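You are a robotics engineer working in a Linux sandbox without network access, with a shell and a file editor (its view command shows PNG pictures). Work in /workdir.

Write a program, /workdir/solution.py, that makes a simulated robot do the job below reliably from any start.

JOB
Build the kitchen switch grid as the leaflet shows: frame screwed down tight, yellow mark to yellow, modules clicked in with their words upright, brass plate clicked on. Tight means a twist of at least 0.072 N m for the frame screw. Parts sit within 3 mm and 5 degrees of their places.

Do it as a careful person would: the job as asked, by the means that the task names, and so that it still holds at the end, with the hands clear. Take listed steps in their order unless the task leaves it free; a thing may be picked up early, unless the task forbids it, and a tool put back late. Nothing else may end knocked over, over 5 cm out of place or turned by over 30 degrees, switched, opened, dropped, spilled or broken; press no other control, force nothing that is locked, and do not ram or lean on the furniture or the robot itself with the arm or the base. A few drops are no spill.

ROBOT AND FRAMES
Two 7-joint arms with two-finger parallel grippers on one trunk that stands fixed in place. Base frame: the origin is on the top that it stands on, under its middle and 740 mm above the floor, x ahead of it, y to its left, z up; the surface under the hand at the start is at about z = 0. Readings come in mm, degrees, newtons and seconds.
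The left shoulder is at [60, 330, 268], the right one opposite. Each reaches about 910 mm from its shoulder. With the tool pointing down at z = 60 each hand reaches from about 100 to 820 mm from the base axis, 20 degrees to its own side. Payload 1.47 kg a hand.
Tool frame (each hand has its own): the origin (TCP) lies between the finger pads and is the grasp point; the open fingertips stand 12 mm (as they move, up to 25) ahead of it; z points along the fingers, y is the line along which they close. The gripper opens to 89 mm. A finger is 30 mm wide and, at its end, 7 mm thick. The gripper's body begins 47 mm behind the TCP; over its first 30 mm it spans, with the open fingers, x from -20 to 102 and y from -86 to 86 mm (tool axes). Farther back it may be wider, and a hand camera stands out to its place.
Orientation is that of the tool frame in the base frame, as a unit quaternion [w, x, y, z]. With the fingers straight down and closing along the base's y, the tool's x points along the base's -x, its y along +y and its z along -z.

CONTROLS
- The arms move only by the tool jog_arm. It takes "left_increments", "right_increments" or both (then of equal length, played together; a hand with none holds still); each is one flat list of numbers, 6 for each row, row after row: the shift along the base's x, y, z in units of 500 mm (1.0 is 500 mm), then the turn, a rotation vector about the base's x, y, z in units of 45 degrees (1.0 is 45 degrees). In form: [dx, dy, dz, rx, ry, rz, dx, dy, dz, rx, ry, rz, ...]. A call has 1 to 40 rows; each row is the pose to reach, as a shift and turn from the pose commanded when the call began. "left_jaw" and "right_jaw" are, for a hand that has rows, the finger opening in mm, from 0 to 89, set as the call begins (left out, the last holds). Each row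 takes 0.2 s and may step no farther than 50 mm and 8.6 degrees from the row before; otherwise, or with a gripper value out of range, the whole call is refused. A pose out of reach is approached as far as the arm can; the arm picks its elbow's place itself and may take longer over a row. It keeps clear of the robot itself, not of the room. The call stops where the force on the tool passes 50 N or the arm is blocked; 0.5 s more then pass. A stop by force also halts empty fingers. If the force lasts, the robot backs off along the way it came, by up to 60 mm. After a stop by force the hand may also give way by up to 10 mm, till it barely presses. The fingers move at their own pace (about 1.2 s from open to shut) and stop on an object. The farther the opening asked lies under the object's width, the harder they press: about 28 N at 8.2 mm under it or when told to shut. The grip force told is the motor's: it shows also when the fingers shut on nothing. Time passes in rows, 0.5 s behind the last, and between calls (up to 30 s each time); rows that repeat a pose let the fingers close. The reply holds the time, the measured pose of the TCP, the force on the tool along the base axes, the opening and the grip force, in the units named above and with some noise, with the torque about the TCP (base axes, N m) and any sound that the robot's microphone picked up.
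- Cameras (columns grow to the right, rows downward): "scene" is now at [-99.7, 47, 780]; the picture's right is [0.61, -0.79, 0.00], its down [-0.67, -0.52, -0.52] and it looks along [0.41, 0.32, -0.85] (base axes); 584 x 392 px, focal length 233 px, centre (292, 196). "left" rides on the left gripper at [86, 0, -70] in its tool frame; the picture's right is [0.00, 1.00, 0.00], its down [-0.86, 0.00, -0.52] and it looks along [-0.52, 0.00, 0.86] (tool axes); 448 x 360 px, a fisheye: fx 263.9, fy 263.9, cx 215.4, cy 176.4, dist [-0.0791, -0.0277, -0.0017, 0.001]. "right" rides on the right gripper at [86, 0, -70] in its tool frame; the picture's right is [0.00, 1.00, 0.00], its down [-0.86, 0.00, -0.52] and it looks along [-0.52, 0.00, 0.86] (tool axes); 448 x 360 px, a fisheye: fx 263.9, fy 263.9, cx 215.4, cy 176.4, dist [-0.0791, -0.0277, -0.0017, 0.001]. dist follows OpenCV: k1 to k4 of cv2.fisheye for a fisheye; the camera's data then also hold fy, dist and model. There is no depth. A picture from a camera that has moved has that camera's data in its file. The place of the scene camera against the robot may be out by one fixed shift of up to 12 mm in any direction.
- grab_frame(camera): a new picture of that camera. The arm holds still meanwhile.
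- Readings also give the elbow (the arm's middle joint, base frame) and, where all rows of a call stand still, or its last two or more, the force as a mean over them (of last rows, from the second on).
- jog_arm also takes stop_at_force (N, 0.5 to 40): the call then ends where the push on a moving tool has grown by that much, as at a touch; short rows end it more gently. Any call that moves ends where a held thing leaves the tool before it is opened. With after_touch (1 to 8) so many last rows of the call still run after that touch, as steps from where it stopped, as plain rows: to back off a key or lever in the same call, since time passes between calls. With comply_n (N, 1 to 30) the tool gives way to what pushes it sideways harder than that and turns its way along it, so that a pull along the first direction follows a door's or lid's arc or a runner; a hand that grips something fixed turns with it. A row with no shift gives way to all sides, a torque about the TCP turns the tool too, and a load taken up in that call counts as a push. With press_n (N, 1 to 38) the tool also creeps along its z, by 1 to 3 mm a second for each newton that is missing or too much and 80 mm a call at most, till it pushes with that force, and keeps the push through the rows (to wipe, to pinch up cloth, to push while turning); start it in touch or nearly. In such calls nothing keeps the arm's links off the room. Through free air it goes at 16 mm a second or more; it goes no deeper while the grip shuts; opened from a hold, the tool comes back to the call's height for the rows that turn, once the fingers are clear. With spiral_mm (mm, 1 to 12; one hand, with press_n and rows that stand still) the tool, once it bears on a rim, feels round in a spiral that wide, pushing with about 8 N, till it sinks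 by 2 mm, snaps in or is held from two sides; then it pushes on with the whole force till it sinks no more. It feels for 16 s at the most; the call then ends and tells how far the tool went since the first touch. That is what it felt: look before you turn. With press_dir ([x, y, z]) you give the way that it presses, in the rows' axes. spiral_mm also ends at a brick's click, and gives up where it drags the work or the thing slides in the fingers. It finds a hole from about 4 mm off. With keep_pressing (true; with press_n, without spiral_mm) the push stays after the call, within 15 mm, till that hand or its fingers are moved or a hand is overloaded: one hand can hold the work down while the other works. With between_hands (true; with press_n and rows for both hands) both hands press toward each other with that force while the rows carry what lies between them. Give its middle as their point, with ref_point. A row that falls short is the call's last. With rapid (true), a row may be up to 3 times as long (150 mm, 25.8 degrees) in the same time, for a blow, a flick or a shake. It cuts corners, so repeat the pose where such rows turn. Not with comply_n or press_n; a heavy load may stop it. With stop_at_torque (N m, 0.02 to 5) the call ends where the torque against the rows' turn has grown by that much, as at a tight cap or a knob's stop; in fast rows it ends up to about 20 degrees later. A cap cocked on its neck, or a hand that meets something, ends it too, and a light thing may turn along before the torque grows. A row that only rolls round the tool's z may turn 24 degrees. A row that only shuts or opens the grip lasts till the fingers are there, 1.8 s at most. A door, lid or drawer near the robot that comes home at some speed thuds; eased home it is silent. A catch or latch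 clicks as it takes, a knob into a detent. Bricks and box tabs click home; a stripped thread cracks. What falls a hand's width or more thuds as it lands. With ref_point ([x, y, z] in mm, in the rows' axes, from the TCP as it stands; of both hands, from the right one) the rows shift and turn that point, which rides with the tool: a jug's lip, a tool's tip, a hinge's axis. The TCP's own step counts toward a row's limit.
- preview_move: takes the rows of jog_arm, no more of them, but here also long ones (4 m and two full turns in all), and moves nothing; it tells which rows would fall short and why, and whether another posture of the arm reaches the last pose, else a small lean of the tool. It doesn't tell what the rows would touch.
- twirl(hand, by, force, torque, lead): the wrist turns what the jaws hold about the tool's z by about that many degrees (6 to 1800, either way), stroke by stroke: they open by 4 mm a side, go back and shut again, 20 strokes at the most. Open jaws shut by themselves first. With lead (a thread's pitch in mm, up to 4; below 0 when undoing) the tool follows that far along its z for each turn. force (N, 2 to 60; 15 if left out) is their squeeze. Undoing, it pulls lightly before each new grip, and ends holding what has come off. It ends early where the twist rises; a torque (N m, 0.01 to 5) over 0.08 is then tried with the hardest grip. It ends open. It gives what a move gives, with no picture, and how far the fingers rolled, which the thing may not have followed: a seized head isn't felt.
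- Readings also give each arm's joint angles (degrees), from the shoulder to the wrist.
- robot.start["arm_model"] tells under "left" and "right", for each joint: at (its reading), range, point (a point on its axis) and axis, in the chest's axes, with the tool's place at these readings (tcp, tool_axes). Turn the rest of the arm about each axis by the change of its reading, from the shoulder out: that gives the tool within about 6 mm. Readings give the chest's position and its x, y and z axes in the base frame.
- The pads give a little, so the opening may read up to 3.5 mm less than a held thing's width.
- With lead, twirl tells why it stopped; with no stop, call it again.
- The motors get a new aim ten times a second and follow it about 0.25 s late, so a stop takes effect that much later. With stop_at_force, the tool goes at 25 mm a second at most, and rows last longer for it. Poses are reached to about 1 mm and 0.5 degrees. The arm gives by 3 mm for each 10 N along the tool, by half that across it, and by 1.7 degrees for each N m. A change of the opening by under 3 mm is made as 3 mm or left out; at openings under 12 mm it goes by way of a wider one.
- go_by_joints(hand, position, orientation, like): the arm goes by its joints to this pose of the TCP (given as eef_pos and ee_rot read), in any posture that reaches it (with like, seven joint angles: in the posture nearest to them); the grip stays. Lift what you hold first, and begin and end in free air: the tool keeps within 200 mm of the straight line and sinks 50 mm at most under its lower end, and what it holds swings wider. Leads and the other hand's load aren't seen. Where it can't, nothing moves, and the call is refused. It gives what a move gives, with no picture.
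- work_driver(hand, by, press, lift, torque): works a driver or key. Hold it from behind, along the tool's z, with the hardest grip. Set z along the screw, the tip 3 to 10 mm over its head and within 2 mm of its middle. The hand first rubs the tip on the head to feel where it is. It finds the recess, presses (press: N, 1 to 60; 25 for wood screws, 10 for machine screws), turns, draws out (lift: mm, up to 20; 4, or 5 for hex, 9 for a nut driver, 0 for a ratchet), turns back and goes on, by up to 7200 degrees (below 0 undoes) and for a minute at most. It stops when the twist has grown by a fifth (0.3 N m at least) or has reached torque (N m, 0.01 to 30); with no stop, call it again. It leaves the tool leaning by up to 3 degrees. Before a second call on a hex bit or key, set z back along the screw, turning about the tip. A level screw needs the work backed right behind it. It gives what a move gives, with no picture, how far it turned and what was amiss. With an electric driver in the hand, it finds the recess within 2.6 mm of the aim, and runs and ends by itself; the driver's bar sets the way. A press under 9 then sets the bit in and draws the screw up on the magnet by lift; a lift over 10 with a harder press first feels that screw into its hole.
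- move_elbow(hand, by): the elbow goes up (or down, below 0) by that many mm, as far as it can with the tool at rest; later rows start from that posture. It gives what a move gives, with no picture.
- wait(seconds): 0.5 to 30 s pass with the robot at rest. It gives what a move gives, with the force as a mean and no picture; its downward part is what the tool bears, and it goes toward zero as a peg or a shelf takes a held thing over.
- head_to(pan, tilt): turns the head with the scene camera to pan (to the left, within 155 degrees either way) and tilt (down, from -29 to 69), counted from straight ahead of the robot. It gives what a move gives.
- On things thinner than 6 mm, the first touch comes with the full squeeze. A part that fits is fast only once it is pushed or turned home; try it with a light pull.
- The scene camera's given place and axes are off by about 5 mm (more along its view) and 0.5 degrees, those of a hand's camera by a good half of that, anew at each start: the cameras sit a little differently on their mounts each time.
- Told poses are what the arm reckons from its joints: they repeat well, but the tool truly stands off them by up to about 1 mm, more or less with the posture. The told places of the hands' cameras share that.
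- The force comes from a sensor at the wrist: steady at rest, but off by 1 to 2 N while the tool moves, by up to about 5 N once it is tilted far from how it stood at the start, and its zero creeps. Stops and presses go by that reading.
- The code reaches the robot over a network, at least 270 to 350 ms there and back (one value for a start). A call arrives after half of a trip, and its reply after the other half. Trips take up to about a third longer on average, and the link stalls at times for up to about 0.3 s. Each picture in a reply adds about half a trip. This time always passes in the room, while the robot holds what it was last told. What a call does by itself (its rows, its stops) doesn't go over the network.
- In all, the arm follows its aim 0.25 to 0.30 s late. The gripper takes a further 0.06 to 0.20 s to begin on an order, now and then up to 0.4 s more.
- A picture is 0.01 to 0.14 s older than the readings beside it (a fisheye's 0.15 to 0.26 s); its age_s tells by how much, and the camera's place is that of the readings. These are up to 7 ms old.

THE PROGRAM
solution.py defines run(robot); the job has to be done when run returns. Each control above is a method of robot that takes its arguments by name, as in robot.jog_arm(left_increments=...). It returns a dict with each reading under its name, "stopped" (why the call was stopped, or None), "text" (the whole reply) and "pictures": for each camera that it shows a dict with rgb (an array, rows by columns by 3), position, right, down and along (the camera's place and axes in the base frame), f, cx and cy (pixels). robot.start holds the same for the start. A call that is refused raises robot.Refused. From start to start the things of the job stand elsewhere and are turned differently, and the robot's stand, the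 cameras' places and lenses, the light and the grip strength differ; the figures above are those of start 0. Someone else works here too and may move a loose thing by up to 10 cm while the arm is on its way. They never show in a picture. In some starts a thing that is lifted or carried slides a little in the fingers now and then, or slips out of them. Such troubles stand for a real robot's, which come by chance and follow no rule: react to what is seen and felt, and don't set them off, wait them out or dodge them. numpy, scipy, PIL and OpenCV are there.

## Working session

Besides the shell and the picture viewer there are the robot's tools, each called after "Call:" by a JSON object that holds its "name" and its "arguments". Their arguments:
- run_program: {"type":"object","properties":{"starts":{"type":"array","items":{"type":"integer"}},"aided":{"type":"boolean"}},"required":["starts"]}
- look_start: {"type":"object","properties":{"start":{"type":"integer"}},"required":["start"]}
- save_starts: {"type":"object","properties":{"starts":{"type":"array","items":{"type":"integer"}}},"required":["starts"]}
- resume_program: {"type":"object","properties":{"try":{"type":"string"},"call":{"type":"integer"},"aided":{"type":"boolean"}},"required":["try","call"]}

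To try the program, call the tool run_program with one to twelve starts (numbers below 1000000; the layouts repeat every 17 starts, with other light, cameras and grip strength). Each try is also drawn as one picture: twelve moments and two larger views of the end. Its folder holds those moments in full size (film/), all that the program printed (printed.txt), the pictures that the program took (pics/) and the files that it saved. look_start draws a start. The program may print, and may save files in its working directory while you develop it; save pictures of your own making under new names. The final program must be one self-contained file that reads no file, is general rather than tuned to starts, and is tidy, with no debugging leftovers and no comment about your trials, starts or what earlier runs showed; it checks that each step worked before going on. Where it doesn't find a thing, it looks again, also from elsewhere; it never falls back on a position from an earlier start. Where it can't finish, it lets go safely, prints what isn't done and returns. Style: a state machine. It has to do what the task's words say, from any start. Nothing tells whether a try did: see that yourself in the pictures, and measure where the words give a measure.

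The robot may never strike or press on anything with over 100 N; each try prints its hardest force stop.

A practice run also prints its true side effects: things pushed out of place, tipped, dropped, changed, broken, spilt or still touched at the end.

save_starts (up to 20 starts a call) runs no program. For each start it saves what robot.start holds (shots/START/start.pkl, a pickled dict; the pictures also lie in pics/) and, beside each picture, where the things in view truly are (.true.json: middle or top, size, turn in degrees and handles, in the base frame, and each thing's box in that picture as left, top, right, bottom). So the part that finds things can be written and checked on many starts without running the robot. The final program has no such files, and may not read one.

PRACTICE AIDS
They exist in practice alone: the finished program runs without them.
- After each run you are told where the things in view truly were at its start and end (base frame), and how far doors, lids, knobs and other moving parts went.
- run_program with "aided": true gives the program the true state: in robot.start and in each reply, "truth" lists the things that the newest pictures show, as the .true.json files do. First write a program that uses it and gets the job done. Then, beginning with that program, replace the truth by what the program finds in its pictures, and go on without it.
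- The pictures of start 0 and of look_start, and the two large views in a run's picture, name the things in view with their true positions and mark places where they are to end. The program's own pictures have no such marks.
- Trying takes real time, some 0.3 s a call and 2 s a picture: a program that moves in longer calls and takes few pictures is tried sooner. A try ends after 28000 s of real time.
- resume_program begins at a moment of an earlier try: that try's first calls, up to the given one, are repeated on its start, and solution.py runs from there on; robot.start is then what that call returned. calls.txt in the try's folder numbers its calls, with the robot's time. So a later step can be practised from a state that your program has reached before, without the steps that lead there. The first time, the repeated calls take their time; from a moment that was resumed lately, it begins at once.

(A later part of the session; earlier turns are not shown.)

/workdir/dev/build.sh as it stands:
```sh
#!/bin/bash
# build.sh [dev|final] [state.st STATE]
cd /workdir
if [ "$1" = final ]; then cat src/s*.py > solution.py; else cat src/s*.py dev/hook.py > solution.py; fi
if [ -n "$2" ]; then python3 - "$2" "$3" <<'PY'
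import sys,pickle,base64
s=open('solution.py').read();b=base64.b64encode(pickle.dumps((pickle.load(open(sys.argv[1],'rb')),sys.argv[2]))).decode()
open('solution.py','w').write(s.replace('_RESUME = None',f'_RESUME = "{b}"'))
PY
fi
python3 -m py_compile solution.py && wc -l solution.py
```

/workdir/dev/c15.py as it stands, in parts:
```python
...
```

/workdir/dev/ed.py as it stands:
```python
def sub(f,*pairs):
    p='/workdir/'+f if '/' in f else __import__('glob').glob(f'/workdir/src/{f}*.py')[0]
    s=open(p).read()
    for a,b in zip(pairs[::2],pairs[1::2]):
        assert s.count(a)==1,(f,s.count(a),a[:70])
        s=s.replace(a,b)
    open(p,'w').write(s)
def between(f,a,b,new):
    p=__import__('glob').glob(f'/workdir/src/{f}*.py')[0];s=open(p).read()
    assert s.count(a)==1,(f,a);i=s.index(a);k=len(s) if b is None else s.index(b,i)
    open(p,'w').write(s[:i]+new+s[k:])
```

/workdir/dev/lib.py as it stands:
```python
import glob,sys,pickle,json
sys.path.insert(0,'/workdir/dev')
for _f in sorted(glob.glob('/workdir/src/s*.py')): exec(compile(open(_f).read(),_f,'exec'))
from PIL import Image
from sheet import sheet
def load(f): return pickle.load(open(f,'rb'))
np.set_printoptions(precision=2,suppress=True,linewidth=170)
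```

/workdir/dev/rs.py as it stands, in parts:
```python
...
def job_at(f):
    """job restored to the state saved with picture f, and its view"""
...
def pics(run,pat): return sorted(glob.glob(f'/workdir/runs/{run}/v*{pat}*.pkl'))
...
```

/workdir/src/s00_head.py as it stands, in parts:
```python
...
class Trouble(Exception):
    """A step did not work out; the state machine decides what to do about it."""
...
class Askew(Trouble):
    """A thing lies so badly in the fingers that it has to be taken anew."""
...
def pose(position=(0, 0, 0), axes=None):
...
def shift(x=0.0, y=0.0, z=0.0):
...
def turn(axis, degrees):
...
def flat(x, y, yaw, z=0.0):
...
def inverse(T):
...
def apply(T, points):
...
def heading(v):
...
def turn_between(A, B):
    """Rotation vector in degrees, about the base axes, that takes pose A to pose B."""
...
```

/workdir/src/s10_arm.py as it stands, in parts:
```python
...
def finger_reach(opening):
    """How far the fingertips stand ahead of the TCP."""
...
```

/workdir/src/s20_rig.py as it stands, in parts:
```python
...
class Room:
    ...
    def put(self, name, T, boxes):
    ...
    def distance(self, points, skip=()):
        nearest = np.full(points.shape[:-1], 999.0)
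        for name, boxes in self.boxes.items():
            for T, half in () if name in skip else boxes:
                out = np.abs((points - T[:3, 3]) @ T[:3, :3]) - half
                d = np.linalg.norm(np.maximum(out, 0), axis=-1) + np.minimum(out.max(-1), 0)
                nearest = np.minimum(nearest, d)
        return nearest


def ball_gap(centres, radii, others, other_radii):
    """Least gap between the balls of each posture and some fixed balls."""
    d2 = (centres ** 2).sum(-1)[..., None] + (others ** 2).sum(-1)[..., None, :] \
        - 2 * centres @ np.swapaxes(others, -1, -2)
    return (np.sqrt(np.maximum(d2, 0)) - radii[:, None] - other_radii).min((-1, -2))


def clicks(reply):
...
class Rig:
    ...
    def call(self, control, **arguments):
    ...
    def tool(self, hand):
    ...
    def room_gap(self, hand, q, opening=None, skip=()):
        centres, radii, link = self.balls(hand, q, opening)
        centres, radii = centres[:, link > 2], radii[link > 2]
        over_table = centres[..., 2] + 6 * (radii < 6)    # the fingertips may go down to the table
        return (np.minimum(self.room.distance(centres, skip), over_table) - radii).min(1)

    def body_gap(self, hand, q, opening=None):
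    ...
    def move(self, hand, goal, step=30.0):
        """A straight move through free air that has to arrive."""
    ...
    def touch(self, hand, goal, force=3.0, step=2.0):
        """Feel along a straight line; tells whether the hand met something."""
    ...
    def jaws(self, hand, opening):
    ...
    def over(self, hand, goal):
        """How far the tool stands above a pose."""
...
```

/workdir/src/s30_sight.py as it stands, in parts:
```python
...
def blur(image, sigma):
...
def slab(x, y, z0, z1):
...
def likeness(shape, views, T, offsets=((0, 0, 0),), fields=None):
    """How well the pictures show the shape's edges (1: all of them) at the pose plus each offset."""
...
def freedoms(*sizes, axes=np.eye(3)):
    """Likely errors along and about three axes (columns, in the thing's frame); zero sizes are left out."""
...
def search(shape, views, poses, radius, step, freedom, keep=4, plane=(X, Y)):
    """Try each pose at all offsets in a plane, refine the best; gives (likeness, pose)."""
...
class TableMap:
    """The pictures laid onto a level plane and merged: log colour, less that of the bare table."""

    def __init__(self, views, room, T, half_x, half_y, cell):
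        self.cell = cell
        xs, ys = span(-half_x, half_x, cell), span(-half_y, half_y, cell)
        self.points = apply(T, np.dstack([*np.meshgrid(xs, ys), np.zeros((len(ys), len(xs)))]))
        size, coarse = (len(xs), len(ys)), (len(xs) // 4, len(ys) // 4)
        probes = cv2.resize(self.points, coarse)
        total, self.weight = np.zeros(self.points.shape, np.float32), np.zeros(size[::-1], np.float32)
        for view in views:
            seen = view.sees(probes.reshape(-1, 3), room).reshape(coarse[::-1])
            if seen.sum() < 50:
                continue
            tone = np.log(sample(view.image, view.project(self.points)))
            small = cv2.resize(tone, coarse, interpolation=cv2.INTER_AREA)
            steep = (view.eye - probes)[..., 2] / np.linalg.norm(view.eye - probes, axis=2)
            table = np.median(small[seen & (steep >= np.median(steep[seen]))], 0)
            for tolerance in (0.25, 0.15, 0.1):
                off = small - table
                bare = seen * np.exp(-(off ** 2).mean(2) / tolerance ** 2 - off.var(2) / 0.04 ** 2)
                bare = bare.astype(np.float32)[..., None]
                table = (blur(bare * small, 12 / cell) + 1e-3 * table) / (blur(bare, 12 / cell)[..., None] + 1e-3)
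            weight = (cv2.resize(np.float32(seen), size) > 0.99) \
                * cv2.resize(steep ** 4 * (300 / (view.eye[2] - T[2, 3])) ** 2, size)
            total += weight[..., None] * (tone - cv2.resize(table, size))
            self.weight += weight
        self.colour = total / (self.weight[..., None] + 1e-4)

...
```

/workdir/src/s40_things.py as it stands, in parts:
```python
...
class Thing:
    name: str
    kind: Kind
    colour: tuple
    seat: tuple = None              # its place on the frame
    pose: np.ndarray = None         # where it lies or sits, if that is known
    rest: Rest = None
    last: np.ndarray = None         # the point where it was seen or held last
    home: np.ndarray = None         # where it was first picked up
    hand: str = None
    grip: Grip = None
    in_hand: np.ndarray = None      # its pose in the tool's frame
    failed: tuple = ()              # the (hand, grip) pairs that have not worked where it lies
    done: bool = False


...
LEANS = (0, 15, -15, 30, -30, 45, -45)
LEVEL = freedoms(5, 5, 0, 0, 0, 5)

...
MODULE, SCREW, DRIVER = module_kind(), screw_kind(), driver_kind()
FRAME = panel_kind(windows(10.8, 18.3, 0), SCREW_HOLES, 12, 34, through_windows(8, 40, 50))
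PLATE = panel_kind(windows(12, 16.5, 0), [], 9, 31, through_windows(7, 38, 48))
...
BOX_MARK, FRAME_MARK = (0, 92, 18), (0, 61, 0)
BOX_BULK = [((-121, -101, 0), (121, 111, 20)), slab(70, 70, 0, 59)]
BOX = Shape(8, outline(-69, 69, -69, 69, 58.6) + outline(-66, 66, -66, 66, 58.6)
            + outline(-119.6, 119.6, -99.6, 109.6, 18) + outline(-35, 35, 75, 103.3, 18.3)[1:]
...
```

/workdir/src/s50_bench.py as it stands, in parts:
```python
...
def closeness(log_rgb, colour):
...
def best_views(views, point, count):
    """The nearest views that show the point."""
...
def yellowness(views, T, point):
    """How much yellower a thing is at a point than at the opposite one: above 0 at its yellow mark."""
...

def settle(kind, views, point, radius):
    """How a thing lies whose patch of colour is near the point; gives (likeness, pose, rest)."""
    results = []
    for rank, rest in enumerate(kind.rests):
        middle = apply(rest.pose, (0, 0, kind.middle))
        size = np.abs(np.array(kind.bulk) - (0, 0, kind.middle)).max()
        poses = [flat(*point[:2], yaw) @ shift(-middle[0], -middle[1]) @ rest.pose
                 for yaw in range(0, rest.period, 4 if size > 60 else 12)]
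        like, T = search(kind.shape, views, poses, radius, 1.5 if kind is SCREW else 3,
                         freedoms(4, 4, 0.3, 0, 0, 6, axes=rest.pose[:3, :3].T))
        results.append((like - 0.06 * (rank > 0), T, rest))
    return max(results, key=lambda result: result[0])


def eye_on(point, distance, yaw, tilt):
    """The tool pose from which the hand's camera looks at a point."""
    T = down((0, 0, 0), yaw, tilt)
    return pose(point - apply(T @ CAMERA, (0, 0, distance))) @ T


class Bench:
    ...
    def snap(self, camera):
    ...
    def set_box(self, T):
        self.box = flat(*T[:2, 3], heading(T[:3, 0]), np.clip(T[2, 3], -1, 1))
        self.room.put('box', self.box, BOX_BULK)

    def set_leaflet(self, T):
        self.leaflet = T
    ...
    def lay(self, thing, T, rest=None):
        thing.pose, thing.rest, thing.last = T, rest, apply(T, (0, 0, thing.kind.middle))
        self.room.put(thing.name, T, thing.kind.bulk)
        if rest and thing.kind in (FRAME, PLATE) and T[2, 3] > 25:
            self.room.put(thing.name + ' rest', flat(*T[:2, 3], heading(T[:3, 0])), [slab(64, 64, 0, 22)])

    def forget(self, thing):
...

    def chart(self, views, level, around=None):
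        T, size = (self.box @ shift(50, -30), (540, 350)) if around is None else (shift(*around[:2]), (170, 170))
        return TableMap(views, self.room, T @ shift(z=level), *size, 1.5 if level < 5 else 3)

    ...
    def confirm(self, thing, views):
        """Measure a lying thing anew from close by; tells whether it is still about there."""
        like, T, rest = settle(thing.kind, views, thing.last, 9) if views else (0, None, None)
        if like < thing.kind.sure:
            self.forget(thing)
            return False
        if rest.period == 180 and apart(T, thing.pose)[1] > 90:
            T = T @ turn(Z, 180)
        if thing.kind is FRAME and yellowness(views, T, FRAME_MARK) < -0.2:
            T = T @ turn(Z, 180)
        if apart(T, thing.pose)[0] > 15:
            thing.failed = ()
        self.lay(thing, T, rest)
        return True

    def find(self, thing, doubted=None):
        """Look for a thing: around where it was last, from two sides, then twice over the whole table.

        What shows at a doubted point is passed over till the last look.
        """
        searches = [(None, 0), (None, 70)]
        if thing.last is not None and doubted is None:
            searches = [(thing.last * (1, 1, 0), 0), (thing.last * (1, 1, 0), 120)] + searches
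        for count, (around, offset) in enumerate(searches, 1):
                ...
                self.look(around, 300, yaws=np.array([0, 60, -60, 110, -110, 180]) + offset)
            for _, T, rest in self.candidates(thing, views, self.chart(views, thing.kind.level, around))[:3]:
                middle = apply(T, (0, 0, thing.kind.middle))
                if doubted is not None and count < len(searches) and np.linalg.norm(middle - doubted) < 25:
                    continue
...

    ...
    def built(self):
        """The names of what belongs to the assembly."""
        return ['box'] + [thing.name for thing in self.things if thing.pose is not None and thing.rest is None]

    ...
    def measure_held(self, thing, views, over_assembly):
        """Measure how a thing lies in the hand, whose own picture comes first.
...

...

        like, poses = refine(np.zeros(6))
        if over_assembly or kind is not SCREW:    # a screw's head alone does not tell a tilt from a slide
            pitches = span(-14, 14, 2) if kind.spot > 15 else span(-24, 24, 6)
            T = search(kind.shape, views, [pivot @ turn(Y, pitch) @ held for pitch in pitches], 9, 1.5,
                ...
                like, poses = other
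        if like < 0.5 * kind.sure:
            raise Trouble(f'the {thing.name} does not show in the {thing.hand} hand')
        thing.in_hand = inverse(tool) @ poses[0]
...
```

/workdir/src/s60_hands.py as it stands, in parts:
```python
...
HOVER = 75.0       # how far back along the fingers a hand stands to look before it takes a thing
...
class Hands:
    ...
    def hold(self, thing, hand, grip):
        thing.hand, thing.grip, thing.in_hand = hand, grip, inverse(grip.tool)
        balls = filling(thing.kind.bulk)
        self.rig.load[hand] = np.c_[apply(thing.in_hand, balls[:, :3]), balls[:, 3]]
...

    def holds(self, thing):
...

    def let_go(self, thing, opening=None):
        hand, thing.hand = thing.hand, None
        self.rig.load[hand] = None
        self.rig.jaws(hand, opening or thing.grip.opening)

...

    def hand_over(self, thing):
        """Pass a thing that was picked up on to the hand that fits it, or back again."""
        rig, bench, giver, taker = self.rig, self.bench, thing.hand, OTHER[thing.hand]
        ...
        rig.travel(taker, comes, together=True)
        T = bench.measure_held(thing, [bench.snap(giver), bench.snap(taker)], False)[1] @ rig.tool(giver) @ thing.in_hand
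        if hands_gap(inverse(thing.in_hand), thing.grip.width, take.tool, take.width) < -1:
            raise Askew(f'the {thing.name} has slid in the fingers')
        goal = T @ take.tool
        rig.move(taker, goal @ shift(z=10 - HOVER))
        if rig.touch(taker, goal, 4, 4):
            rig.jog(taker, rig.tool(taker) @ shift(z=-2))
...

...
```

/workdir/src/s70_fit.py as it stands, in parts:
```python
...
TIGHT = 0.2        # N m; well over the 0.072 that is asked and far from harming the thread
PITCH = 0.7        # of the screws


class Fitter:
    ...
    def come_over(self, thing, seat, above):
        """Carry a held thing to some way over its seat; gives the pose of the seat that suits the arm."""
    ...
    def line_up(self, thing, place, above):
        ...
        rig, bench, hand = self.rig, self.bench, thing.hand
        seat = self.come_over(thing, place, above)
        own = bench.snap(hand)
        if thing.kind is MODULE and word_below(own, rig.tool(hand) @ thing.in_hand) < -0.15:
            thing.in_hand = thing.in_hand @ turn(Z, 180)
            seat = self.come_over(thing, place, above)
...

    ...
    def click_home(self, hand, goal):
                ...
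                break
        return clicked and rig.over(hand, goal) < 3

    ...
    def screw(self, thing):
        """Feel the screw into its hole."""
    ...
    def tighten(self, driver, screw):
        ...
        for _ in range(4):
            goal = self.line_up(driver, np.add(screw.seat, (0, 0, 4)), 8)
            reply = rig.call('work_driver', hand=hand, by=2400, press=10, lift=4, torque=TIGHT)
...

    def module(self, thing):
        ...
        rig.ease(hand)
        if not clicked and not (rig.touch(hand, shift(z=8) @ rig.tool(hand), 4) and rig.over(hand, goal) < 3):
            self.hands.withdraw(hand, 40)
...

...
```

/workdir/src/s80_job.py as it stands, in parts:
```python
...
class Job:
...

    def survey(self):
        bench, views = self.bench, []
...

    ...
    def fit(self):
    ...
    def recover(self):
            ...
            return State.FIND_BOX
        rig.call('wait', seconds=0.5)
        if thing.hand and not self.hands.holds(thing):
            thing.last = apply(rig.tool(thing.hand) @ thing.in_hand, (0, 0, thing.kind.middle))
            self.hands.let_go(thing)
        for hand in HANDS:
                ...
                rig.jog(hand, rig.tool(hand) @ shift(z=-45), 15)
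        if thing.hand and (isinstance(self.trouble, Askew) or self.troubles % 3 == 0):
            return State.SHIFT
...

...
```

View /workdir/dev/a.png

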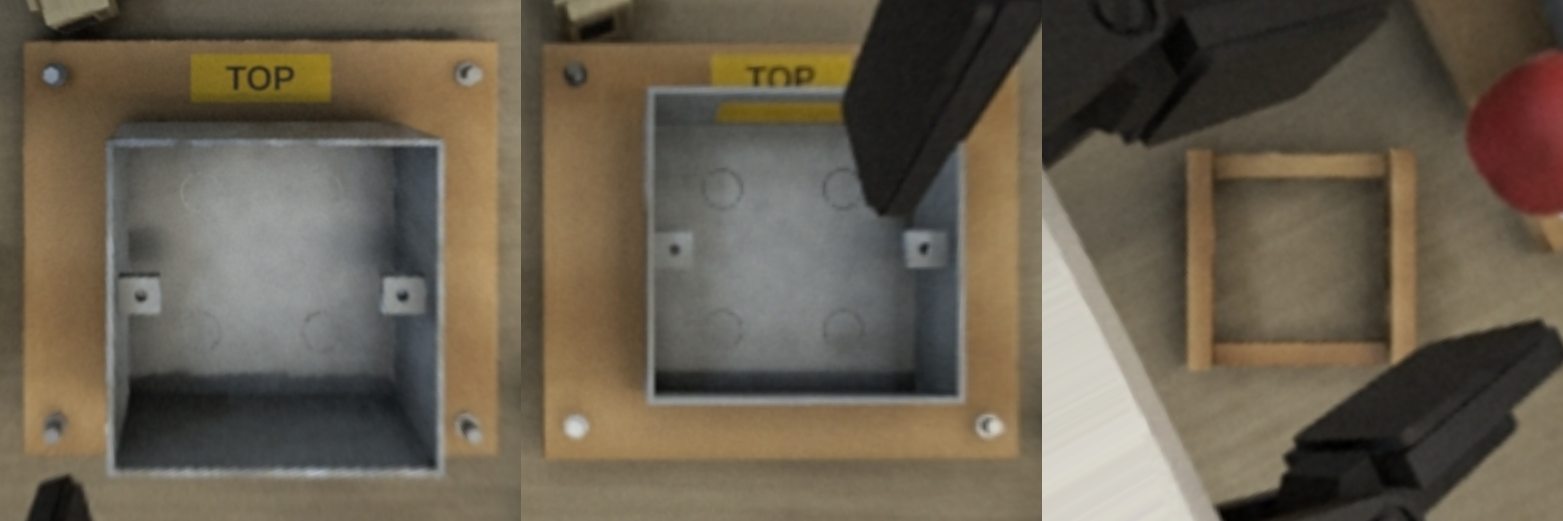

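```bash
cd /workdir/dev; cp -r ../src ../src_before_031; cat > e31.py <<'E'
from ed import *
# room: floors, fingertip allowance
sub('s20',
'''                nearest = np.minimum(nearest, d)
        return nearest
''','''                nearest = np.minimum(nearest, d)
        return nearest

    def height(self, points, names):
        """The top of the highest of these level things over or under each point; 0 on the bare table."""
        height = np.zeros(points.shape[:-1])
        for T, half in (box for name in names for box in self.boxes.get(name, ())):
            covered = (np.abs((points - T[:3, 3]) @ T[:3, :3])[..., :2] < half[:2]).all(-1)
            height = np.maximum(height, covered * (T[2, 3] + half[2]))
        return height
''',
'''        over_table = centres[..., 2] + 6 * (radii < 6)    # the fingertips may go down to the table
        return (np.minimum(self.room.distance(centres, skip), over_table) - radii).min(1)
''','''        tips = np.outer(radii < 6, Z)    # they may go down to what a thing lies on
        return (np.minimum(self.room.distance(centres + 2.5 * tips, skip), (centres + 6 * tips)[..., 2]) - radii).min(1)
''')
sub('s30',
'''    """The pictures laid onto a level plane and merged: log colour, less that of the bare table."""

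    def __init__(self, views, room, T, half_x, half_y, cell):
''','''    """The pictures laid onto a level plane and merged: log colour, less that of the bare table.

    Over the things named as floors, the plane is raised by their height.
    """

    def __init__(self, views, room, floors, T, half_x, half_y, cell):
''',
'''        size, coarse = (len(xs), len(ys)), (len(xs) // 4, len(ys) // 4)
''','''        self.floor = room.height(self.points, floors)
        self.points[..., 2] += self.floor
        size, coarse = (len(xs), len(ys)), (len(xs) // 4, len(ys) // 4)
''')
sub('s40',
'''BOX_BULK = [((-121, -101, 0), (121, 111, 20)), slab(70, 70, 0, 59)]
''','''BOX_BULK = [((-120, -100, 0), (120, 110, 18)), slab(70, 70, 0, 59)]
BOLTS = [((x - 7, y - 7, 18), (x + 7, y + 7, 26)) for x in (-104, 104) for y in (-83, 93)]
BATTENS = [((x, -58, 0), (x + 16, 58, 22)) for x in (-58, 42)] + [((-58, y, 0), (58, y + 16, 22)) for y in (-58, 42)]
FLOORS = ('box', 'block', 'frame', 'frame rest', 'brass plate', 'brass plate rest')    # what a thing may fall on
''',
'''    in_hand: np.ndarray = None      # its pose in the tool's frame
''','''    in_hand: np.ndarray = None      # its pose in the tool's frame
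    misses: int = 0                 # troubles since it was gripped
''')
between('s50','def settle(','def eye_on','''def settle(kind, views, point, radius, floors=(0,)):
    """How a thing lies whose patch of colour is near the point; gives (likeness, pose, rest)."""
    results = []
    for floor, (rank, rest) in itertools.product(floors, enumerate(kind.rests)):
        middle = apply(rest.pose, (0, 0, kind.middle))
        size = np.abs(np.array(kind.bulk) - (0, 0, kind.middle)).max()
        poses = [flat(*point[:2], yaw, floor) @ shift(-middle[0], -middle[1]) @ rest.pose
                 for yaw in range(0, rest.period, 4 if size > 60 else 12)]
        like, T = search(kind.shape, views, poses, radius, 1.5 if kind is SCREW else 3,
                         freedoms(4, 4, 0.3, 0, 0, 6, axes=rest.pose[:3, :3].T))
        results.append((like - 0.06 * (rank > 0), T, rest))
        if kind is not SCREW:    # it may lean on something
            T = fit(kind.shape, views, T, freedoms(5, 5, 8, 6, 6, 6, axes=rest.pose[:3, :3].T), (8, 6, 4, 3, 2, 1.5))
            results.append((likeness(kind.shape, views, T)[0] - 0.06 * (rank > 0) - 0.12, T, rest))
    return max(results, key=lambda result: result[0])


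''')
sub('s50',
'''        self.room.put('box', self.box, BOX_BULK)
''','''        self.room.put('box', self.box, BOX_BULK)
        self.room.put('bolts', self.box, BOLTS)
''',
'''        if rest and thing.kind in (FRAME, PLATE) and T[2, 3] > 25:
            self.room.put(thing.name + ' rest', flat(*T[:2, 3], heading(T[:3, 0])), [slab(64, 64, 0, 22)])
''','''        if thing.kind in (FRAME, PLATE) and thing.home is None and T[2, 3] > 25:
            self.room.put(thing.name + ' rest', flat(*T[:2, 3], heading(T[:3, 0])), BATTENS)
''')
between('s50','    def chart(','    def survey(','''    def chart(self, views, level, floors=(), around=None):
        T, size = (self.box @ shift(50, -30), (540, 350)) if around is None else (shift(*around[:2]), (170, 170))
        return TableMap(views, self.room, floors, T @ shift(z=level), *size, 1.5 if level < 5 else 3)

    @staticmethod
    def floors(thing):
        return [name for name in FLOORS if not name.startswith(thing.name)]

    def settle(self, thing, views, point, radius):
        """How a thing lies near a point, on the table or on whatever else is there."""
        around = point + thing.kind.spot * np.array([0 * X, X, -X, Y, -Y])
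        return settle(thing.kind, views, point, radius, np.unique(self.room.height(around, self.floors(thing)).round()))

    def candidates(self, thing, views, table):
        """Likely poses of a thing, the best first, as (score, pose, rest)."""
        kind, found = thing.kind, []
        alike = closeness(table.colour, thing.colour) * (table.weight > 0.02) * np.where(table.floor, 0.6, 1)
        for height in {3, kind.level}:
            alike *= self.room.distance(table.points + (height - kind.level) * Z, (thing.name + ' rest',)) > 2
        size = kind.spot / table.cell
        peaks = table.peaks(blur(alike, 0.6 * size) - blur(alike, 1.8 * size), 4 + 4 * (kind is SCREW), 2.5 * kind.spot + 10)
        for merit, point in peaks:
            near = best_views(views, point, 3)
            if near and merit > max(0.1, 0.35 * peaks[0][0]):
                like, T, rest = self.settle(thing, near, point, max(7, 0.8 * kind.spot))
                if kind is FRAME and yellowness(views, T, FRAME_MARK) < 0:
                    T = T @ turn(Z, 180)
                if like > 0.5 * kind.sure:
                    found.append((merit * min(like, 2 * kind.sure), T, rest))
        return sorted(found, key=lambda entry: -entry[0])

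''')
sub('s50',
"settle(thing.kind, views, thing.last, 9) if views","self.settle(thing, views, thing.last, 9) if views",
'''            for _, T, rest in self.candidates(thing, views, self.chart(views, thing.kind.level, around))[:3]:
''','''            table = self.chart(views, thing.kind.level, self.floors(thing), around)
            for _, T, rest in self.candidates(thing, views, table)[:3]:
''',
"        return ['box'] + [","        return ['box', 'bolts'] + [",
'''        if over_assembly or kind is not SCREW:    # a screw's head alone does not tell a tilt from a slide
''','''        if kind is not SCREW or over_assembly and thing.misses:    # a screw is too small to be sought without need
''',
"        if like < 0.5 * kind.sure:\n            raise","        if like < 0.5 * kind.sure and kind is not SCREW:\n            raise")
sub('s60',
'''        thing.hand, thing.grip, thing.in_hand = hand, grip, inverse(grip.tool)
''','''        thing.hand, thing.grip, thing.in_hand, thing.misses = hand, grip, inverse(grip.tool), 0
''',
'''    def let_go(self, thing, opening=None):
        hand, thing.hand = thing.hand, None
''','''    def check_hold(self, thing):
        if not self.holds(thing):
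            raise Trouble(f'the {thing.name} has slipped out of the fingers')

    def let_go(self, thing, opening=None):
        hand, thing.hand = thing.hand, None
        thing.last = apply(self.rig.tool(hand) @ thing.in_hand, (0, 0, thing.kind.middle))
''',
'''    def hand_over(self, thing):
''','''    def feel_head(self, screw, hand, take, T):
        """Feel with shut fingers how far a screw, thought to be at pose T, stands out of the other hand."""
        rig = self.rig
        on_head = T @ take.tool @ shift(z=finger_reach(take.width) - finger_reach(0) - SCREW_HEAD - 1.5)
        rig.move(hand, on_head @ shift(z=-17))
        rig.jaws(hand, 0)
        felt = rig.touch(hand, on_head @ shift(z=7), 2.5, 1)
        out = -(inverse(on_head) @ rig.tool(hand))[2, 3]
        rig.move(hand, on_head @ shift(z=-17))
        rig.jaws(hand, take.opening)
        self.check_hold(screw)
        if not felt or out > 10:
            raise Askew(f'the head of the {screw.name} is not where it should be')
        return shift(z=out)

    def hand_over(self, thing):
''',
'''        T = bench.measure_held(thing, [bench.snap(giver), bench.snap(taker)], False)[1] @ rig.tool(giver) @ thing.in_hand
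''','''        self.check_hold(thing)
        T = bench.measure_held(thing, [bench.snap(giver), bench.snap(taker)], False)[1] @ rig.tool(giver) @ thing.in_hand
        rig.move(taker, T @ take.tool @ shift(z=10 - HOVER))
        if thing.kind is SCREW:
            slide = self.feel_head(thing, taker, take, T)
            T, thing.in_hand = T @ slide, thing.in_hand @ slide
''',
'''        rig.move(taker, goal @ shift(z=10 - HOVER))
        if rig.touch''','''        if rig.touch''')
sub('s40',"LEVEL = freedoms","SCREW_HEAD = 4.0       # its height\nLEVEL = freedoms")
sub('s70',
'''        seat = self.come_over(thing, place, above)
        own = bench.snap(hand)
        if thing.kind''','''        seat = self.come_over(thing, place, above)
        self.hands.check_hold(thing)
        own = bench.snap(hand)
        if thing.kind''',
"return clicked and rig.over(hand, goal) < 3","return clicked and rig.over(hand, goal) < SNAPPED",
"4) and rig.over(hand, goal) < 3):","4) and rig.over(hand, goal) < SNAPPED):",
"PITCH = 0.7        # of the screws\n","PITCH = 0.7        # of the screws\nSNAPPED = 6.5      # a module that has not snapped in yet stands higher than this over its seat\n",
"(0, 0, 4)), 8)","(0, 0, SCREW_HEAD)), 8)")
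sub('s80',
'''            thing.last = apply(rig.tool(thing.hand) @ thing.in_hand, (0, 0, thing.kind.middle))
''','',
'''        rig.call('wait', seconds=0.5)
''','''        rig.call('wait', seconds=0.5)
        thing.misses += 1
''',
"isinstance(self.trouble, Askew) or self.troubles % 3 == 0","isinstance(self.trouble, Askew) or thing.misses % 3 == 0")
E
python3 e31.py && ./build.sh dev; sed -n 1,200p m1.py | head -90
```

```text
2042 solution.py
from c15 import *
import lib
class Mock:
    class Refused(Exception): pass
    def __init__(s,n):
        s.start=load(f'/workdir/shots/{n}/start.pkl');s.now=dict(s.start)
        s.A={h:Arm(s.start['arm_model'][h],np.array(s.start['chest position'])) for h in HANDS};s.n=0;s.want=0;s.go=0;s.min={}
    def q(s,h): return np.array(s.now[h+'_joint angles'])
    def set(s,h,q):
        T=s.A[h].tcp(q);x,y,z,w=Rotation.from_matrix(T[:3,:3]).as_quat();s.now=dict(s.now);s.n+=1
        s.now.update({h+'_eef_pos':list(T[:3,3]),h+'_ee_rot':[w,x,y,z],h+'_joint angles':list(q),'stopped':None,'text':'snap','t':s.n});return s.now
    def go_by_joints(s,hand,position,orientation,like): s.go+=1;return s.set(hand,np.array(like))
    def jog_arm(s,**k):
        h='left' if 'left_increments' in k else 'right';r=np.array(k[h+'_increments'][-6:]);T=s.A[h].tcp(s.q(h))
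        G=pose(T[:3,3]+r[:3]*500,cv2.Rodrigues(np.radians(r[3:]*45))[0]@T[:3,:3]);q,ok=s.A[h].solve([G],s.q(h))
        if not ok[0]: print('   jog unreachable',h,G[:3,3],q[0].round())
        s.set(h,q[0])
        if h+'_jaw' in k: s.now[h+'_grip_width']=k[h+'_jaw'] or s.want;s.want=0
        return s.now
    def twirl(s,hand,**k): return dict(s.now,stopped='twist 0.1 N m')
    def work_driver(s,hand,**k): s.jog_arm(**{hand+'_increments':[0,0,-10/500,0,0,0]});return dict(s.now,stopped='twist')
    def wait(s,**k): return s.now
    def preview_move(s,**k): return dict(text='ok',stopped=None)
class FV:
    def __init__(s,rig,c): s.camera=c
Bench.snap=lambda self,c:FV(self.rig,c)
Bench.confirm=lambda self,t,v:bool(v)
Bench.measure_held=lambda self,t,v,o:([pose()]*len(v),(o and len(v)<2 and print('   no side view',t.name)))[0]
import builtins
G=Bench.__init__.__globals__
G['word_below']=lambda v,T:1;G['fit']=lambda sh,v,T,*a:T;G['likeness']=lambda *a:[1]
_c=Hands.close_on
def c(self,h,g,n,**k): self.rig.robot.want=g.width;_c(self,h,g,n)
_rd=Fitter.run_down
def rd(self,s):
    j=self.rig.jaws;self.rig.jaws=lambda h,o:j(h,o or 8.8);_rd(self,s);self.rig.jaws=j
Fitter.run_down=rd
_mt=Hands.meeting
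def mt(self,*a):
    r=_mt(self,*a);self.rig.robot.meet=r and self.rig.arms[a[1]].tcp(r[1][0])[:3,3].round();return r
Hands.meeting=mt
_ho=Hands.hand_over
def ho(self,t): _ho(self,t);M.append(tuple(self.rig.robot.meet.astype(int).tolist()))
Hands.hand_over=ho;M=[]
Hands.close_on=c
def nofind(self,t,d): raise Trouble('find')
Bench.find=nofind
for s in map(int,sys.argv[1:]):  #
    t0=time.process_time();m=Mock(s);j=Job(m);b=j.bench;w=load(f'w{s}.pk');b.box=w['box'];b.room.boxes=w['room'];j.surveyed=True
    for t,(T,r) in zip(b.things,w['things']):
        if T is not None: b.lay(t,T,t.kind.rests[r])
    if s in(): t=b.things[2];b.lay(t,flat(*min(tt(s,'frame screw'),key=lambda u:-np.linalg.norm(u['centre'][:2]-b.things[1].last[:2]))['centre'][:2],30)@SCREW.rests[0].pose,SCREW.rests[0])
    print('layout',s);j.run(State.NEXT);print('  calls',m.n,'go',m.go,'cpu',round(time.process_time()-t0),b.box[:2,3].round(),sorted(set(M)),flush=True);M.clear()
```

```bash
cd /workdir/dev; cat data.py | head -40; cat c14.py; cat > q3.py <<'E'
from rs import *
import sys,time
for run in sys.argv[1:]:
  for f in pics(run,'_pick_')+pics(run,'_shift_')[:0]:
    j,v=job_at(f);t=j.thing
    if t.kind is SCREW or t.last is None: continue
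    t0=time.process_time()
    like,T,rest=j.bench.settle(t,[v],t.last,9)
    D=T@inverse(rest.pose)
    lean=np.degrees(np.arccos(min(1,D[2,2])))
    T2=fit(t.kind.shape,[v],T,freedoms(5,5,8,6,6,6,axes=rest.pose[:3,:3].T),(8,6,4,3,2,1.5));D2=T2@inverse(rest.pose)
    print(f.split('/')[-2][4:],f.split('/')[-1][1:-4],'like %.2f lean %.1f rest %d | free %.2f lean %.1f dz %.1f  %.1fs'%(like,lean,t.kind.rests.index(rest),likeness(t.kind.shape,[v],T2)[0],np.degrees(np.arccos(min(1,D2[2,2]))),apply(T2,(0,0,t.kind.middle))[2]-apply(rest.pose,(0,0,t.kind.middle))[2],time.process_time()-t0))
E
timeout 560 python3 q3.py 028_start3 028_start5 028_start0 028_start11
```

```text
from lib import *
import lay,time
class R:
    Refused=Exception
    def __init__(s,st): s.start=st
def rig_of(s):
    st=load(f'/workdir/shots/{s}/start.pkl');return Rig(R(st)),st
def view_of(rig,f):
    d=load(f);rig.now=d['read'];v=View(rig,d['cam'],d);v.rgb=d['rgb'];v.truth=d.get('truth');v.f=f;v.tool={h:rig.tool(h) for h in HANDS};v.w={h:rig.width(h) for h in HANDS};return v
def start_views(rig,st):
    rig.now=st;out=[]
    for c in ('scene','left','right'):
        v=View(rig,c,st['pictures'][c]);v.rgb=st['pictures'][c]['rgb'];out.append(v)
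    return out
def views(rig,s,tag): return [view_of(rig,f) for f in sorted(glob.glob(f'/workdir/sv/{s}/*{tag}.pkl'))]
_T={}
def truth(s):
    if s not in _T:
        out={(t['name'],tuple(t['centre'])):t for t in lay.things(s)}
        for f in glob.glob(f'/workdir/sv/{s}/*survey.pkl'):
            for t in load(f)['truth']: out[(t['name'],tuple(t['centre']))]=t
        _T[s]=list(out.values())
    return _T[s]
def tt(s,name): return [t for t in truth(s) if name in t['name']]
def tpose(t): return flat(*t['centre'][:2],t['yaw'])
def tbox(s): return tpose(tt(s,'screw block')[0])@shift(-215,-75)
def draw(v,items,sc=3,crop=None,col=(0,255,0)):
    im=cv2.resize(v.rgb,None,fx=sc,fy=sc,interpolation=cv2.INTER_CUBIC);U=[]
    for sh,T in items:
        u=v.project(apply(T,sh.edges(v,T)[0]));U.append(u)
        for p in u: cv2.circle(im,tuple(np.int32((p+.5)*sc*16-8)),14,col,-1,cv2.LINE_AA,4)
    if crop is not None:
        c=v.project(items[0][1][:3,3]);im=cv2.getRectSubPix(im,(int(2*crop*sc),)*2,tuple(map(float,(c+.5)*sc)))
    im=Image.fromarray(im);return im.rotate(180) if v.camera!='scene' else im
def ortho(v,T,hw,hh,res):
    u=span(-hw,hw,res);w=span(-hh,hh,res)[::-1]
    P=np.stack([*np.meshgrid(u,w),np.zeros((len(w),len(u)))],-1)
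    uv=v.project(apply(T,P)).astype(np.float32);return cv2.remap(v.rgb,uv[...,0],uv[...,1],cv2.INTER_CUBIC)
def err(A,B):
    D=inverse(B)@A;return np.r_[D[:3,3],np.degrees(Rotation.from_matrix(D[:3,:3]).as_rotvec())]
from data import *
def tpart(t,kind):
    if kind is MODULE: return flat(*t['centre'][:2],t['yaw']+180)@shift(3.5)@kind.rests[0].pose
    if kind is DRIVER: return flat(*t['centre'][:2],t['yaw']+180)@shift(-102)@kind.rests[0].pose
    return tpose(t)@kind.rests[0].pose
KEY={'frame':'grid frame','left screw':'frame screw','right screw':'frame screw','screwdriver':'driver','brass plate':'brass'}
def key(t): return KEY.get(t.name) or [w for w in('oven','hob','fridge','neon','fuse') if w in t.name][0]
if __name__=='__main__':
  for s in (map(int,sys.argv[1:]) if sys.argv[1:] else range(17)):
    t0=time.process_time();rig,st=rig_of(s);b=Bench(rig,leaflet_steps());ok=b.spot_box(start_views(rig,st)[0])
    L=tpose(tt(s,'leaflet')[0])@shift(0,-96);e0=err(b.leaflet,L)[[0,1,5]]
    V=views(rig,s,'survey')+views(rig,s,'box');b.calibrate(V);b.survey(V)
    out=f"{s} {ok} box {err(b.box,tbox(s))[[0,1,5]].round(1)} leaf {e0.round()} {err(b.leaflet,L)[[0,1,5]].round()}"
    for t in b.things:
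        if t.pose is None: out+=f' | {t.name} MISSING';continue
        tr=min(tt(s,key(t)),key=lambda u:np.linalg.norm(u['centre'][:2]-t.last[:2]));r=t.kind.rests[0].pose
        if t.kind is SCREW:
            d=np.linalg.norm(tr['centre'][:2]-t.last[:2])
            if d>6: out+=f' | {t.name} {d:.0f}'
            continue
        e=err(t.pose@inverse(t.rest.pose),tpart(tr,t.kind)@inverse(r))[[0,1,5]]
        if t.kind is PLATE: e[2]=wrap(e[2],180)
        if t.rest is not t.kind.rests[0] or np.abs(e).max()>4: out+=f' | {t.name} r{t.kind.rests.index(t.rest)} {e.round()}'
    if 'block' not in b.room.boxes or np.linalg.norm(b.room.boxes['block'][0][0][:2,3]-tt(s,'screw block')[0]['centre'][:2])>4: out+=' | block'
    print(out,round(time.process_time()-t0),flush=True)
    pickle.dump(dict(box=b.box,room=b.room.boxes,things=[(t.pose,t.kind.rests.index(t.rest) if t.rest else 0) for t in b.things],mounts=rig.mounts),open(f'w{s}.pk','wb'))
start3 0050_pick_frame like 0.73 lean 0.0 rest 0 | free 0.73 lean 0.1 dz 0.9  0.2s
start3 0261_pick_screwdriver like 0.60 lean 1.3 rest 0 | free 0.74 lean 2.2 dz -1.2  0.2s
start3 0336_pick_ovenswitch like 0.46 lean 0.0 rest 0 | free 0.47 lean 0.6 dz -1.2  0.2s
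start3 0351_pick_ovenswitch like 0.55 lean 0.0 rest 0 | free 0.55 lean 1.1 dz -0.7  0.2s
start3 0390_pick_hobswitch like 0.54 lean 0.0 rest 0 | free 0.53 lean 3.0 dz -2.3  0.2s
start3 0400_pick_hobswitch like 0.08 lean 0.0 rest 0 | free 0.10 lean 4.4 dz 0.9  0.2s
start3 0413_pick_hobswitch like 0.53 lean 0.0 rest 0 | free 0.51 lean 3.6 dz -2.6  0.2s
start3 0450_pick_fridgeswitch like 0.50 lean 0.0 rest 0 | free 0.50 lean 3.0 dz 0.8  0.2s
start3 0488_pick_neon like 0.54 lean 0.0 rest 0 | free 0.56 lean 4.1 dz -3.6  0.2s
start3 0529_pick_middlefuse like 0.51 lean 0.0 rest 0 | free 0.52 lean 2.3 dz 0.2  0.2s
start3 0569_pick_rightfuse like 0.50 lean 0.0 rest 0 | free 0.51 lean 2.2 dz 0.2  0.2s
start3 0590_pick_rightfuse like 0.50 lean 0.0 rest 0 | free 0.41 lean 1.4 dz -9.8  0.2s
start3 0626_pick_brassplate like 0.83 lean 0.0 rest 0 | free 0.83 lean 0.3 dz 0.3  0.2s
start5 0048_pick_frame like 0.70 lean 0.0 rest 0 | free 0.70 lean 0.5 dz 0.5  0.2s
start5 0171_pick_screwdriver like 0.61 lean 0.0 rest 0 | free 0.64 lean 0.5 dz -5.5  0.2s
start5 0238_pick_ovenswitch like 0.49 lean 0.0 rest 0 | free 0.49 lean 1.1 dz -0.1  0.2s
start5 0254_pick_ovenswitch like 0.56 lean 0.0 rest 0 | free 0.55 lean 2.0 dz -0.7  0.2s
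start5 0292_pick_hobswitch like 0.56 lean 0.0 rest 0 | free 0.58 lean 2.5 dz 0.3  0.2s
start5 0327_pick_fridgeswitch like 0.46 lean 0.0 rest 0 | free 0.44 lean 3.2 dz 0.9  0.2s
start5 0365_pick_neon like 0.55 lean 0.0 rest 0 | free 0.55 lean 1.3 dz -0.6  0.2s
start5 0381_pick_neon like 0.58 lean 0.0 rest 0 | free 0.57 lean 1.9 dz -0.5  0.2s
start5 0415_pick_middlefuse like 0.48 lean 0.0 rest 0 | free 0.50 lean 2.1 dz -0.1  0.2s
start5 0452_pick_rightfuse like 0.47 lean 0.0 rest 0 | free 0.45 lean 0.7 dz -1.3  0.2s
start5 0489_pick_brassplate like 0.79 lean 0.0 rest 0 | free 0.79 lean 0.3 dz 0.4  0.2s
start0 0049_pick_frame like 0.73 lean 0.0 rest 0 | free 0.73 lean 0.1 dz 0.4  0.2s
start0 0150_pick_screwdriver like 0.53 lean 1.2 rest 0 | free 0.66 lean 1.1 dz -5.5  0.2s
start0 0212_pick_ovenswitch like 0.55 lean 0.0 rest 0 | free 0.52 lean 3.0 dz -0.4  0.2s
start0 0249_pick_hobswitch like 0.55 lean 0.0 rest 0 | free 0.55 lean 2.0 dz 1.0  0.2s
start0 0286_pick_fridgeswitch like 0.56 lean 0.0 rest 0 | free 0.55 lean 4.1 dz 0.0  0.2s
start0 0322_pick_neon like 0.57 lean 0.0 rest 0 | free 0.57 lean 2.1 dz -1.0  0.2s
start0 0366_pick_middlefuse like 0.55 lean 0.0 rest 0 | free 0.54 lean 3.5 dz -0.5  0.2s
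start0 0406_pick_rightfuse like 0.52 lean 0.0 rest 0 | free 0.52 lean 3.6 dz 0.0  0.2s
start0 0433_pick_rightfuse like 0.55 lean 0.0 rest 0 | free 0.58 lean 1.5 dz -0.7  0.2s
start0 0470_pick_brassplate like 0.78 lean 0.0 rest 0 | free 0.78 lean 0.1 dz 0.2  0.2s
start11 0046_pick_frame like 0.73 lean 0.0 rest 0 | free 0.73 lean 0.0 dz 0.8  0.2s
start11 0154_pick_screwdriver like 0.62 lean 0.0 rest 0 | free 0.67 lean 1.1 dz -5.3  0.2s
start11 0175_pick_screwdriver like 0.58 lean 0.0 rest 0 | free 0.65 lean 0.6 dz -5.3  0.2s
start11 0239_pick_ovenswitch like 0.37 lean 0.0 rest 0 | free 0.39 lean 0.6 dz -0.9  0.2s
start11 0244_pick_ovenswitch like 0.55 lean 0.0 rest 0 | free 0.55 lean 1.6 dz 0.5  0.2s
start11 0282_pick_hobswitch like 0.53 lean 0.0 rest 0 | free 0.52 lean 1.9 dz -0.2  0.2s
start11 0323_pick_fridgeswitch like 0.46 lean 0.0 rest 0 | free 0.46 lean 0.9 dz 1.0  0.2s
start11 0359_pick_neon like 0.57 lean 0.0 rest 0 | free 0.56 lean 2.0 dz -0.2  0.2s
start11 0395_pick_middlefuse like 0.40 lean 0.0 rest 0 | free 0.42 lean 0.8 dz -0.7  0.2s
start11 0409_pick_middlefuse like 0.52 lean 0.0 rest 0 | free 0.52 lean 0.7 dz 0.5  0.2s
start11 0444_pick_rightfuse like 0.50 lean 0.0 rest 0 | free 0.51 lean 1.7 dz 0.2  0.2s
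start11 0480_pick_brassplate like 0.83 lean 0.0 rest 0 | free 0.83 lean 0.2 dz 0.9  0.2s
```

```bash
cd /workdir/dev; cat > e32.py <<'E'
from ed import *
sub('s50','''        if kind is not SCREW:    # it may lean on something
            T = fit(kind.shape, views, T, freedoms(5, 5, 8, 6, 6, 6, axes=rest.pose[:3, :3].T), (8, 6, 4, 3, 2, 1.5))
            results.append((likeness(kind.shape, views, T)[0] - 0.06 * (rank > 0) - 0.12, T, rest))
''','''        leaning = fit(kind.shape, views, T, freedoms(5, 5, 8, 6, 6, 6), (8, 6, 4, 3, 2, 1.5))
        if kind is not SCREW and np.hypot(*turn_between(T, leaning)[:2]) > 4:
            results.append((likeness(kind.shape, views, leaning)[0] - 0.06 * (rank > 0) - 0.12, leaning, rest))
''')
sub('dev/m1.py',"Hands.close_on=c\n","Hands.close_on=c\nHands.feel_head=lambda *a:pose()\n")
E
python3 e32.py; cat lib.py | head -20; ./build.sh dev; (timeout 570 python3 c14.py 0 1 2 3 4 5 6 7 8 > o1.txt 2>&1 & timeout 570 python3 c14.py 9 10 11 12 13 14 15 16 > o2.txt 2>&1; wait); cat o1.txt o2.txt
```

```text
import glob,sys,pickle,json
sys.path.insert(0,'/workdir/dev')
for _f in sorted(glob.glob('/workdir/src/s*.py')): exec(compile(open(_f).read(),_f,'exec'))
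from PIL import Image
from sheet import sheet
def load(f): return pickle.load(open(f,'rb'))
np.set_printoptions(precision=2,suppress=True,linewidth=170)
2042 solution.py
0 True box [ 0.2  0.8 -0. ] leaf [-2. -2.  0.] [ 1.  4. -0.] 26
1 True box [ 0.5 -0.5 -0.1] leaf [ 6. 22. -0.] [ 3. -0.  0.] | screwdriver r0 [ 5.  2. -1.] 25
2 True box [-0.1  0.1 -0.1] leaf [ 9. 11.  1.] [3. 2. 0.] 24
3 True box [ 0.4 -0.  -0. ] leaf [ 1.  4. -0.] [ 0.  2. -0.] 27
4 True box [ 0.3 -0.5 -0.1] leaf [13.  1.  1.] [2. 1. 0.] 27
5 True box [0.4 0.4 0. ] leaf [-13.  16.  -0.] [ 5.  4. -1.] 26
6 True box [ 0.3  0.5 -0. ] leaf [-2. 12.  0.] [ 2.  2. -0.] | screwdriver r0 [ 4.  3. -1.] 28
7 True box [ 0.5  0.4 -0. ] leaf [ 6. 14. -1.] [ 0.  4. -1.] 28
8 True box [-0.6  0.1  0. ] leaf [-8. -3. -1.] [ 0.  1. -0.] | screwdriver r0 [ 5.  2. -1.] 26
9 True box [ 0.6  0.1 -0. ] leaf [-3.  7. -0.] [ 0.  2. -1.] 26
10 True box [-0.3  0.3  0. ] leaf [-4. 22. -1.] [ 0.  5. -1.] 27
11 True box [ 0.5  0.1 -0.1] leaf [ 4.  6. -0.] [ 2.  5. -0.] | oven switch r0 [ -3. -17. -81.] 26
12 True box [ 0.6 -0.3 -0. ] leaf [ -0. -10.  -0.] [ 1.  1. -0.] 26
13 True box [ 0.3 -0.5 -0. ] leaf [-19.   7.  -1.] [ 4.  3. -1.] 28
14 True box [ 0.2 -0.4 -0.1] leaf [-8. 17.  0.] [3. 0. 0.] 25
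15 True box [-0.  -0.7  0. ] leaf [-9.  2.  0.] [1. 0. 0.] 26
16 True box [ 0.2  0.1 -0. ] leaf [ 8. -4.  1.] [2. 1. 0.] 27
```

```bash
cd /workdir/dev; (timeout 400 python3 m1.py 1 2 4 7 9 > o1.txt 2>&1 & timeout 400 python3 m1.py 10 12 13 14 16 > o2.txt 2>&1; wait); cut -c1-150 o1.txt o2.txt; ./build.sh dev
```

```text
layout 1
The switch grid is built.
  calls 295 go 84 cpu 28 [340.  50.] [(279, -82, 143), (300, -128, 193), (300, -122, 142), (300, -121, 138), (300, -79, 138), (300, -78, 142), (300, -
layout 2
The switch grid is built.
  calls 317 go 97 cpu 28 [340.   0.] [(174, -13, 188), (206, -13, 138), (206, 13, 138), (206, 13, 212), (209, -16, 250), (223, 56, 142), (257, 84, 142
layout 4
The switch grid is built.
  calls 307 go 96 cpu 28 [339. -50.] [(174, -13, 188), (206, 13, 212), (279, 82, 143), (300, 79, 138), (300, 80, 141), (300, 121, 138), (300, 122, 142
layout 7
The switch grid is built.
  calls 297 go 86 cpu 25 [340. -50.] [(174, -13, 188), (175, 13, 136), (206, 13, 138), (206, 13, 212), (300, 70, 146), (300, 78, 142), (300, 79, 138),
layout 9
The switch grid is built.
  calls 323 go 93 cpu 28 [340.  49.] [(175, -13, 136), (175, 13, 136), (300, -122, 142), (300, -121, 138), (300, -121, 188), (300, -79, 138), (300, -7
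layout 10
The switch grid is built.
  calls 299 go 88 cpu 30 [ 340. -150.] [(300, 75, 140), (300, 78, 142), (300, 79, 138), (300, 79, 188), (300, 121, 138), (300, 121, 212), (300, 122, 1
layout 12
The switch grid is built.
  calls 324 go 95 cpu 31 [340. -51.] [(279, 82, 143), (300, 78, 142), (300, 79, 138), (300, 79, 248), (300, 121, 138), (300, 121, 272)]
layout 13
The switch grid is built.
  calls 325 go 96 cpu 35 [339. -50.] [(174, -13, 188), (175, 13, 136), (206, 13, 212), (300, 78, 142), (300, 79, 138), (300, 121, 138), (300, 122, 142
layout 14
The switch grid is built.
  calls 293 go 82 cpu 27 [340. 150.] [(300, -122, 142), (300, -121, 138), (300, -121, 188), (300, -79, 138), (300, -79, 212), (300, -78, 142)]
layout 16
The switch grid is built.
  calls 299 go 88 cpu 25 [340. -50.] [(279, 82, 143), (300, 72, 193), (300, 78, 142), (300, 79, 138), (300, 121, 138), (300, 122, 142), (300, 125, 140
2042 solution.py
```

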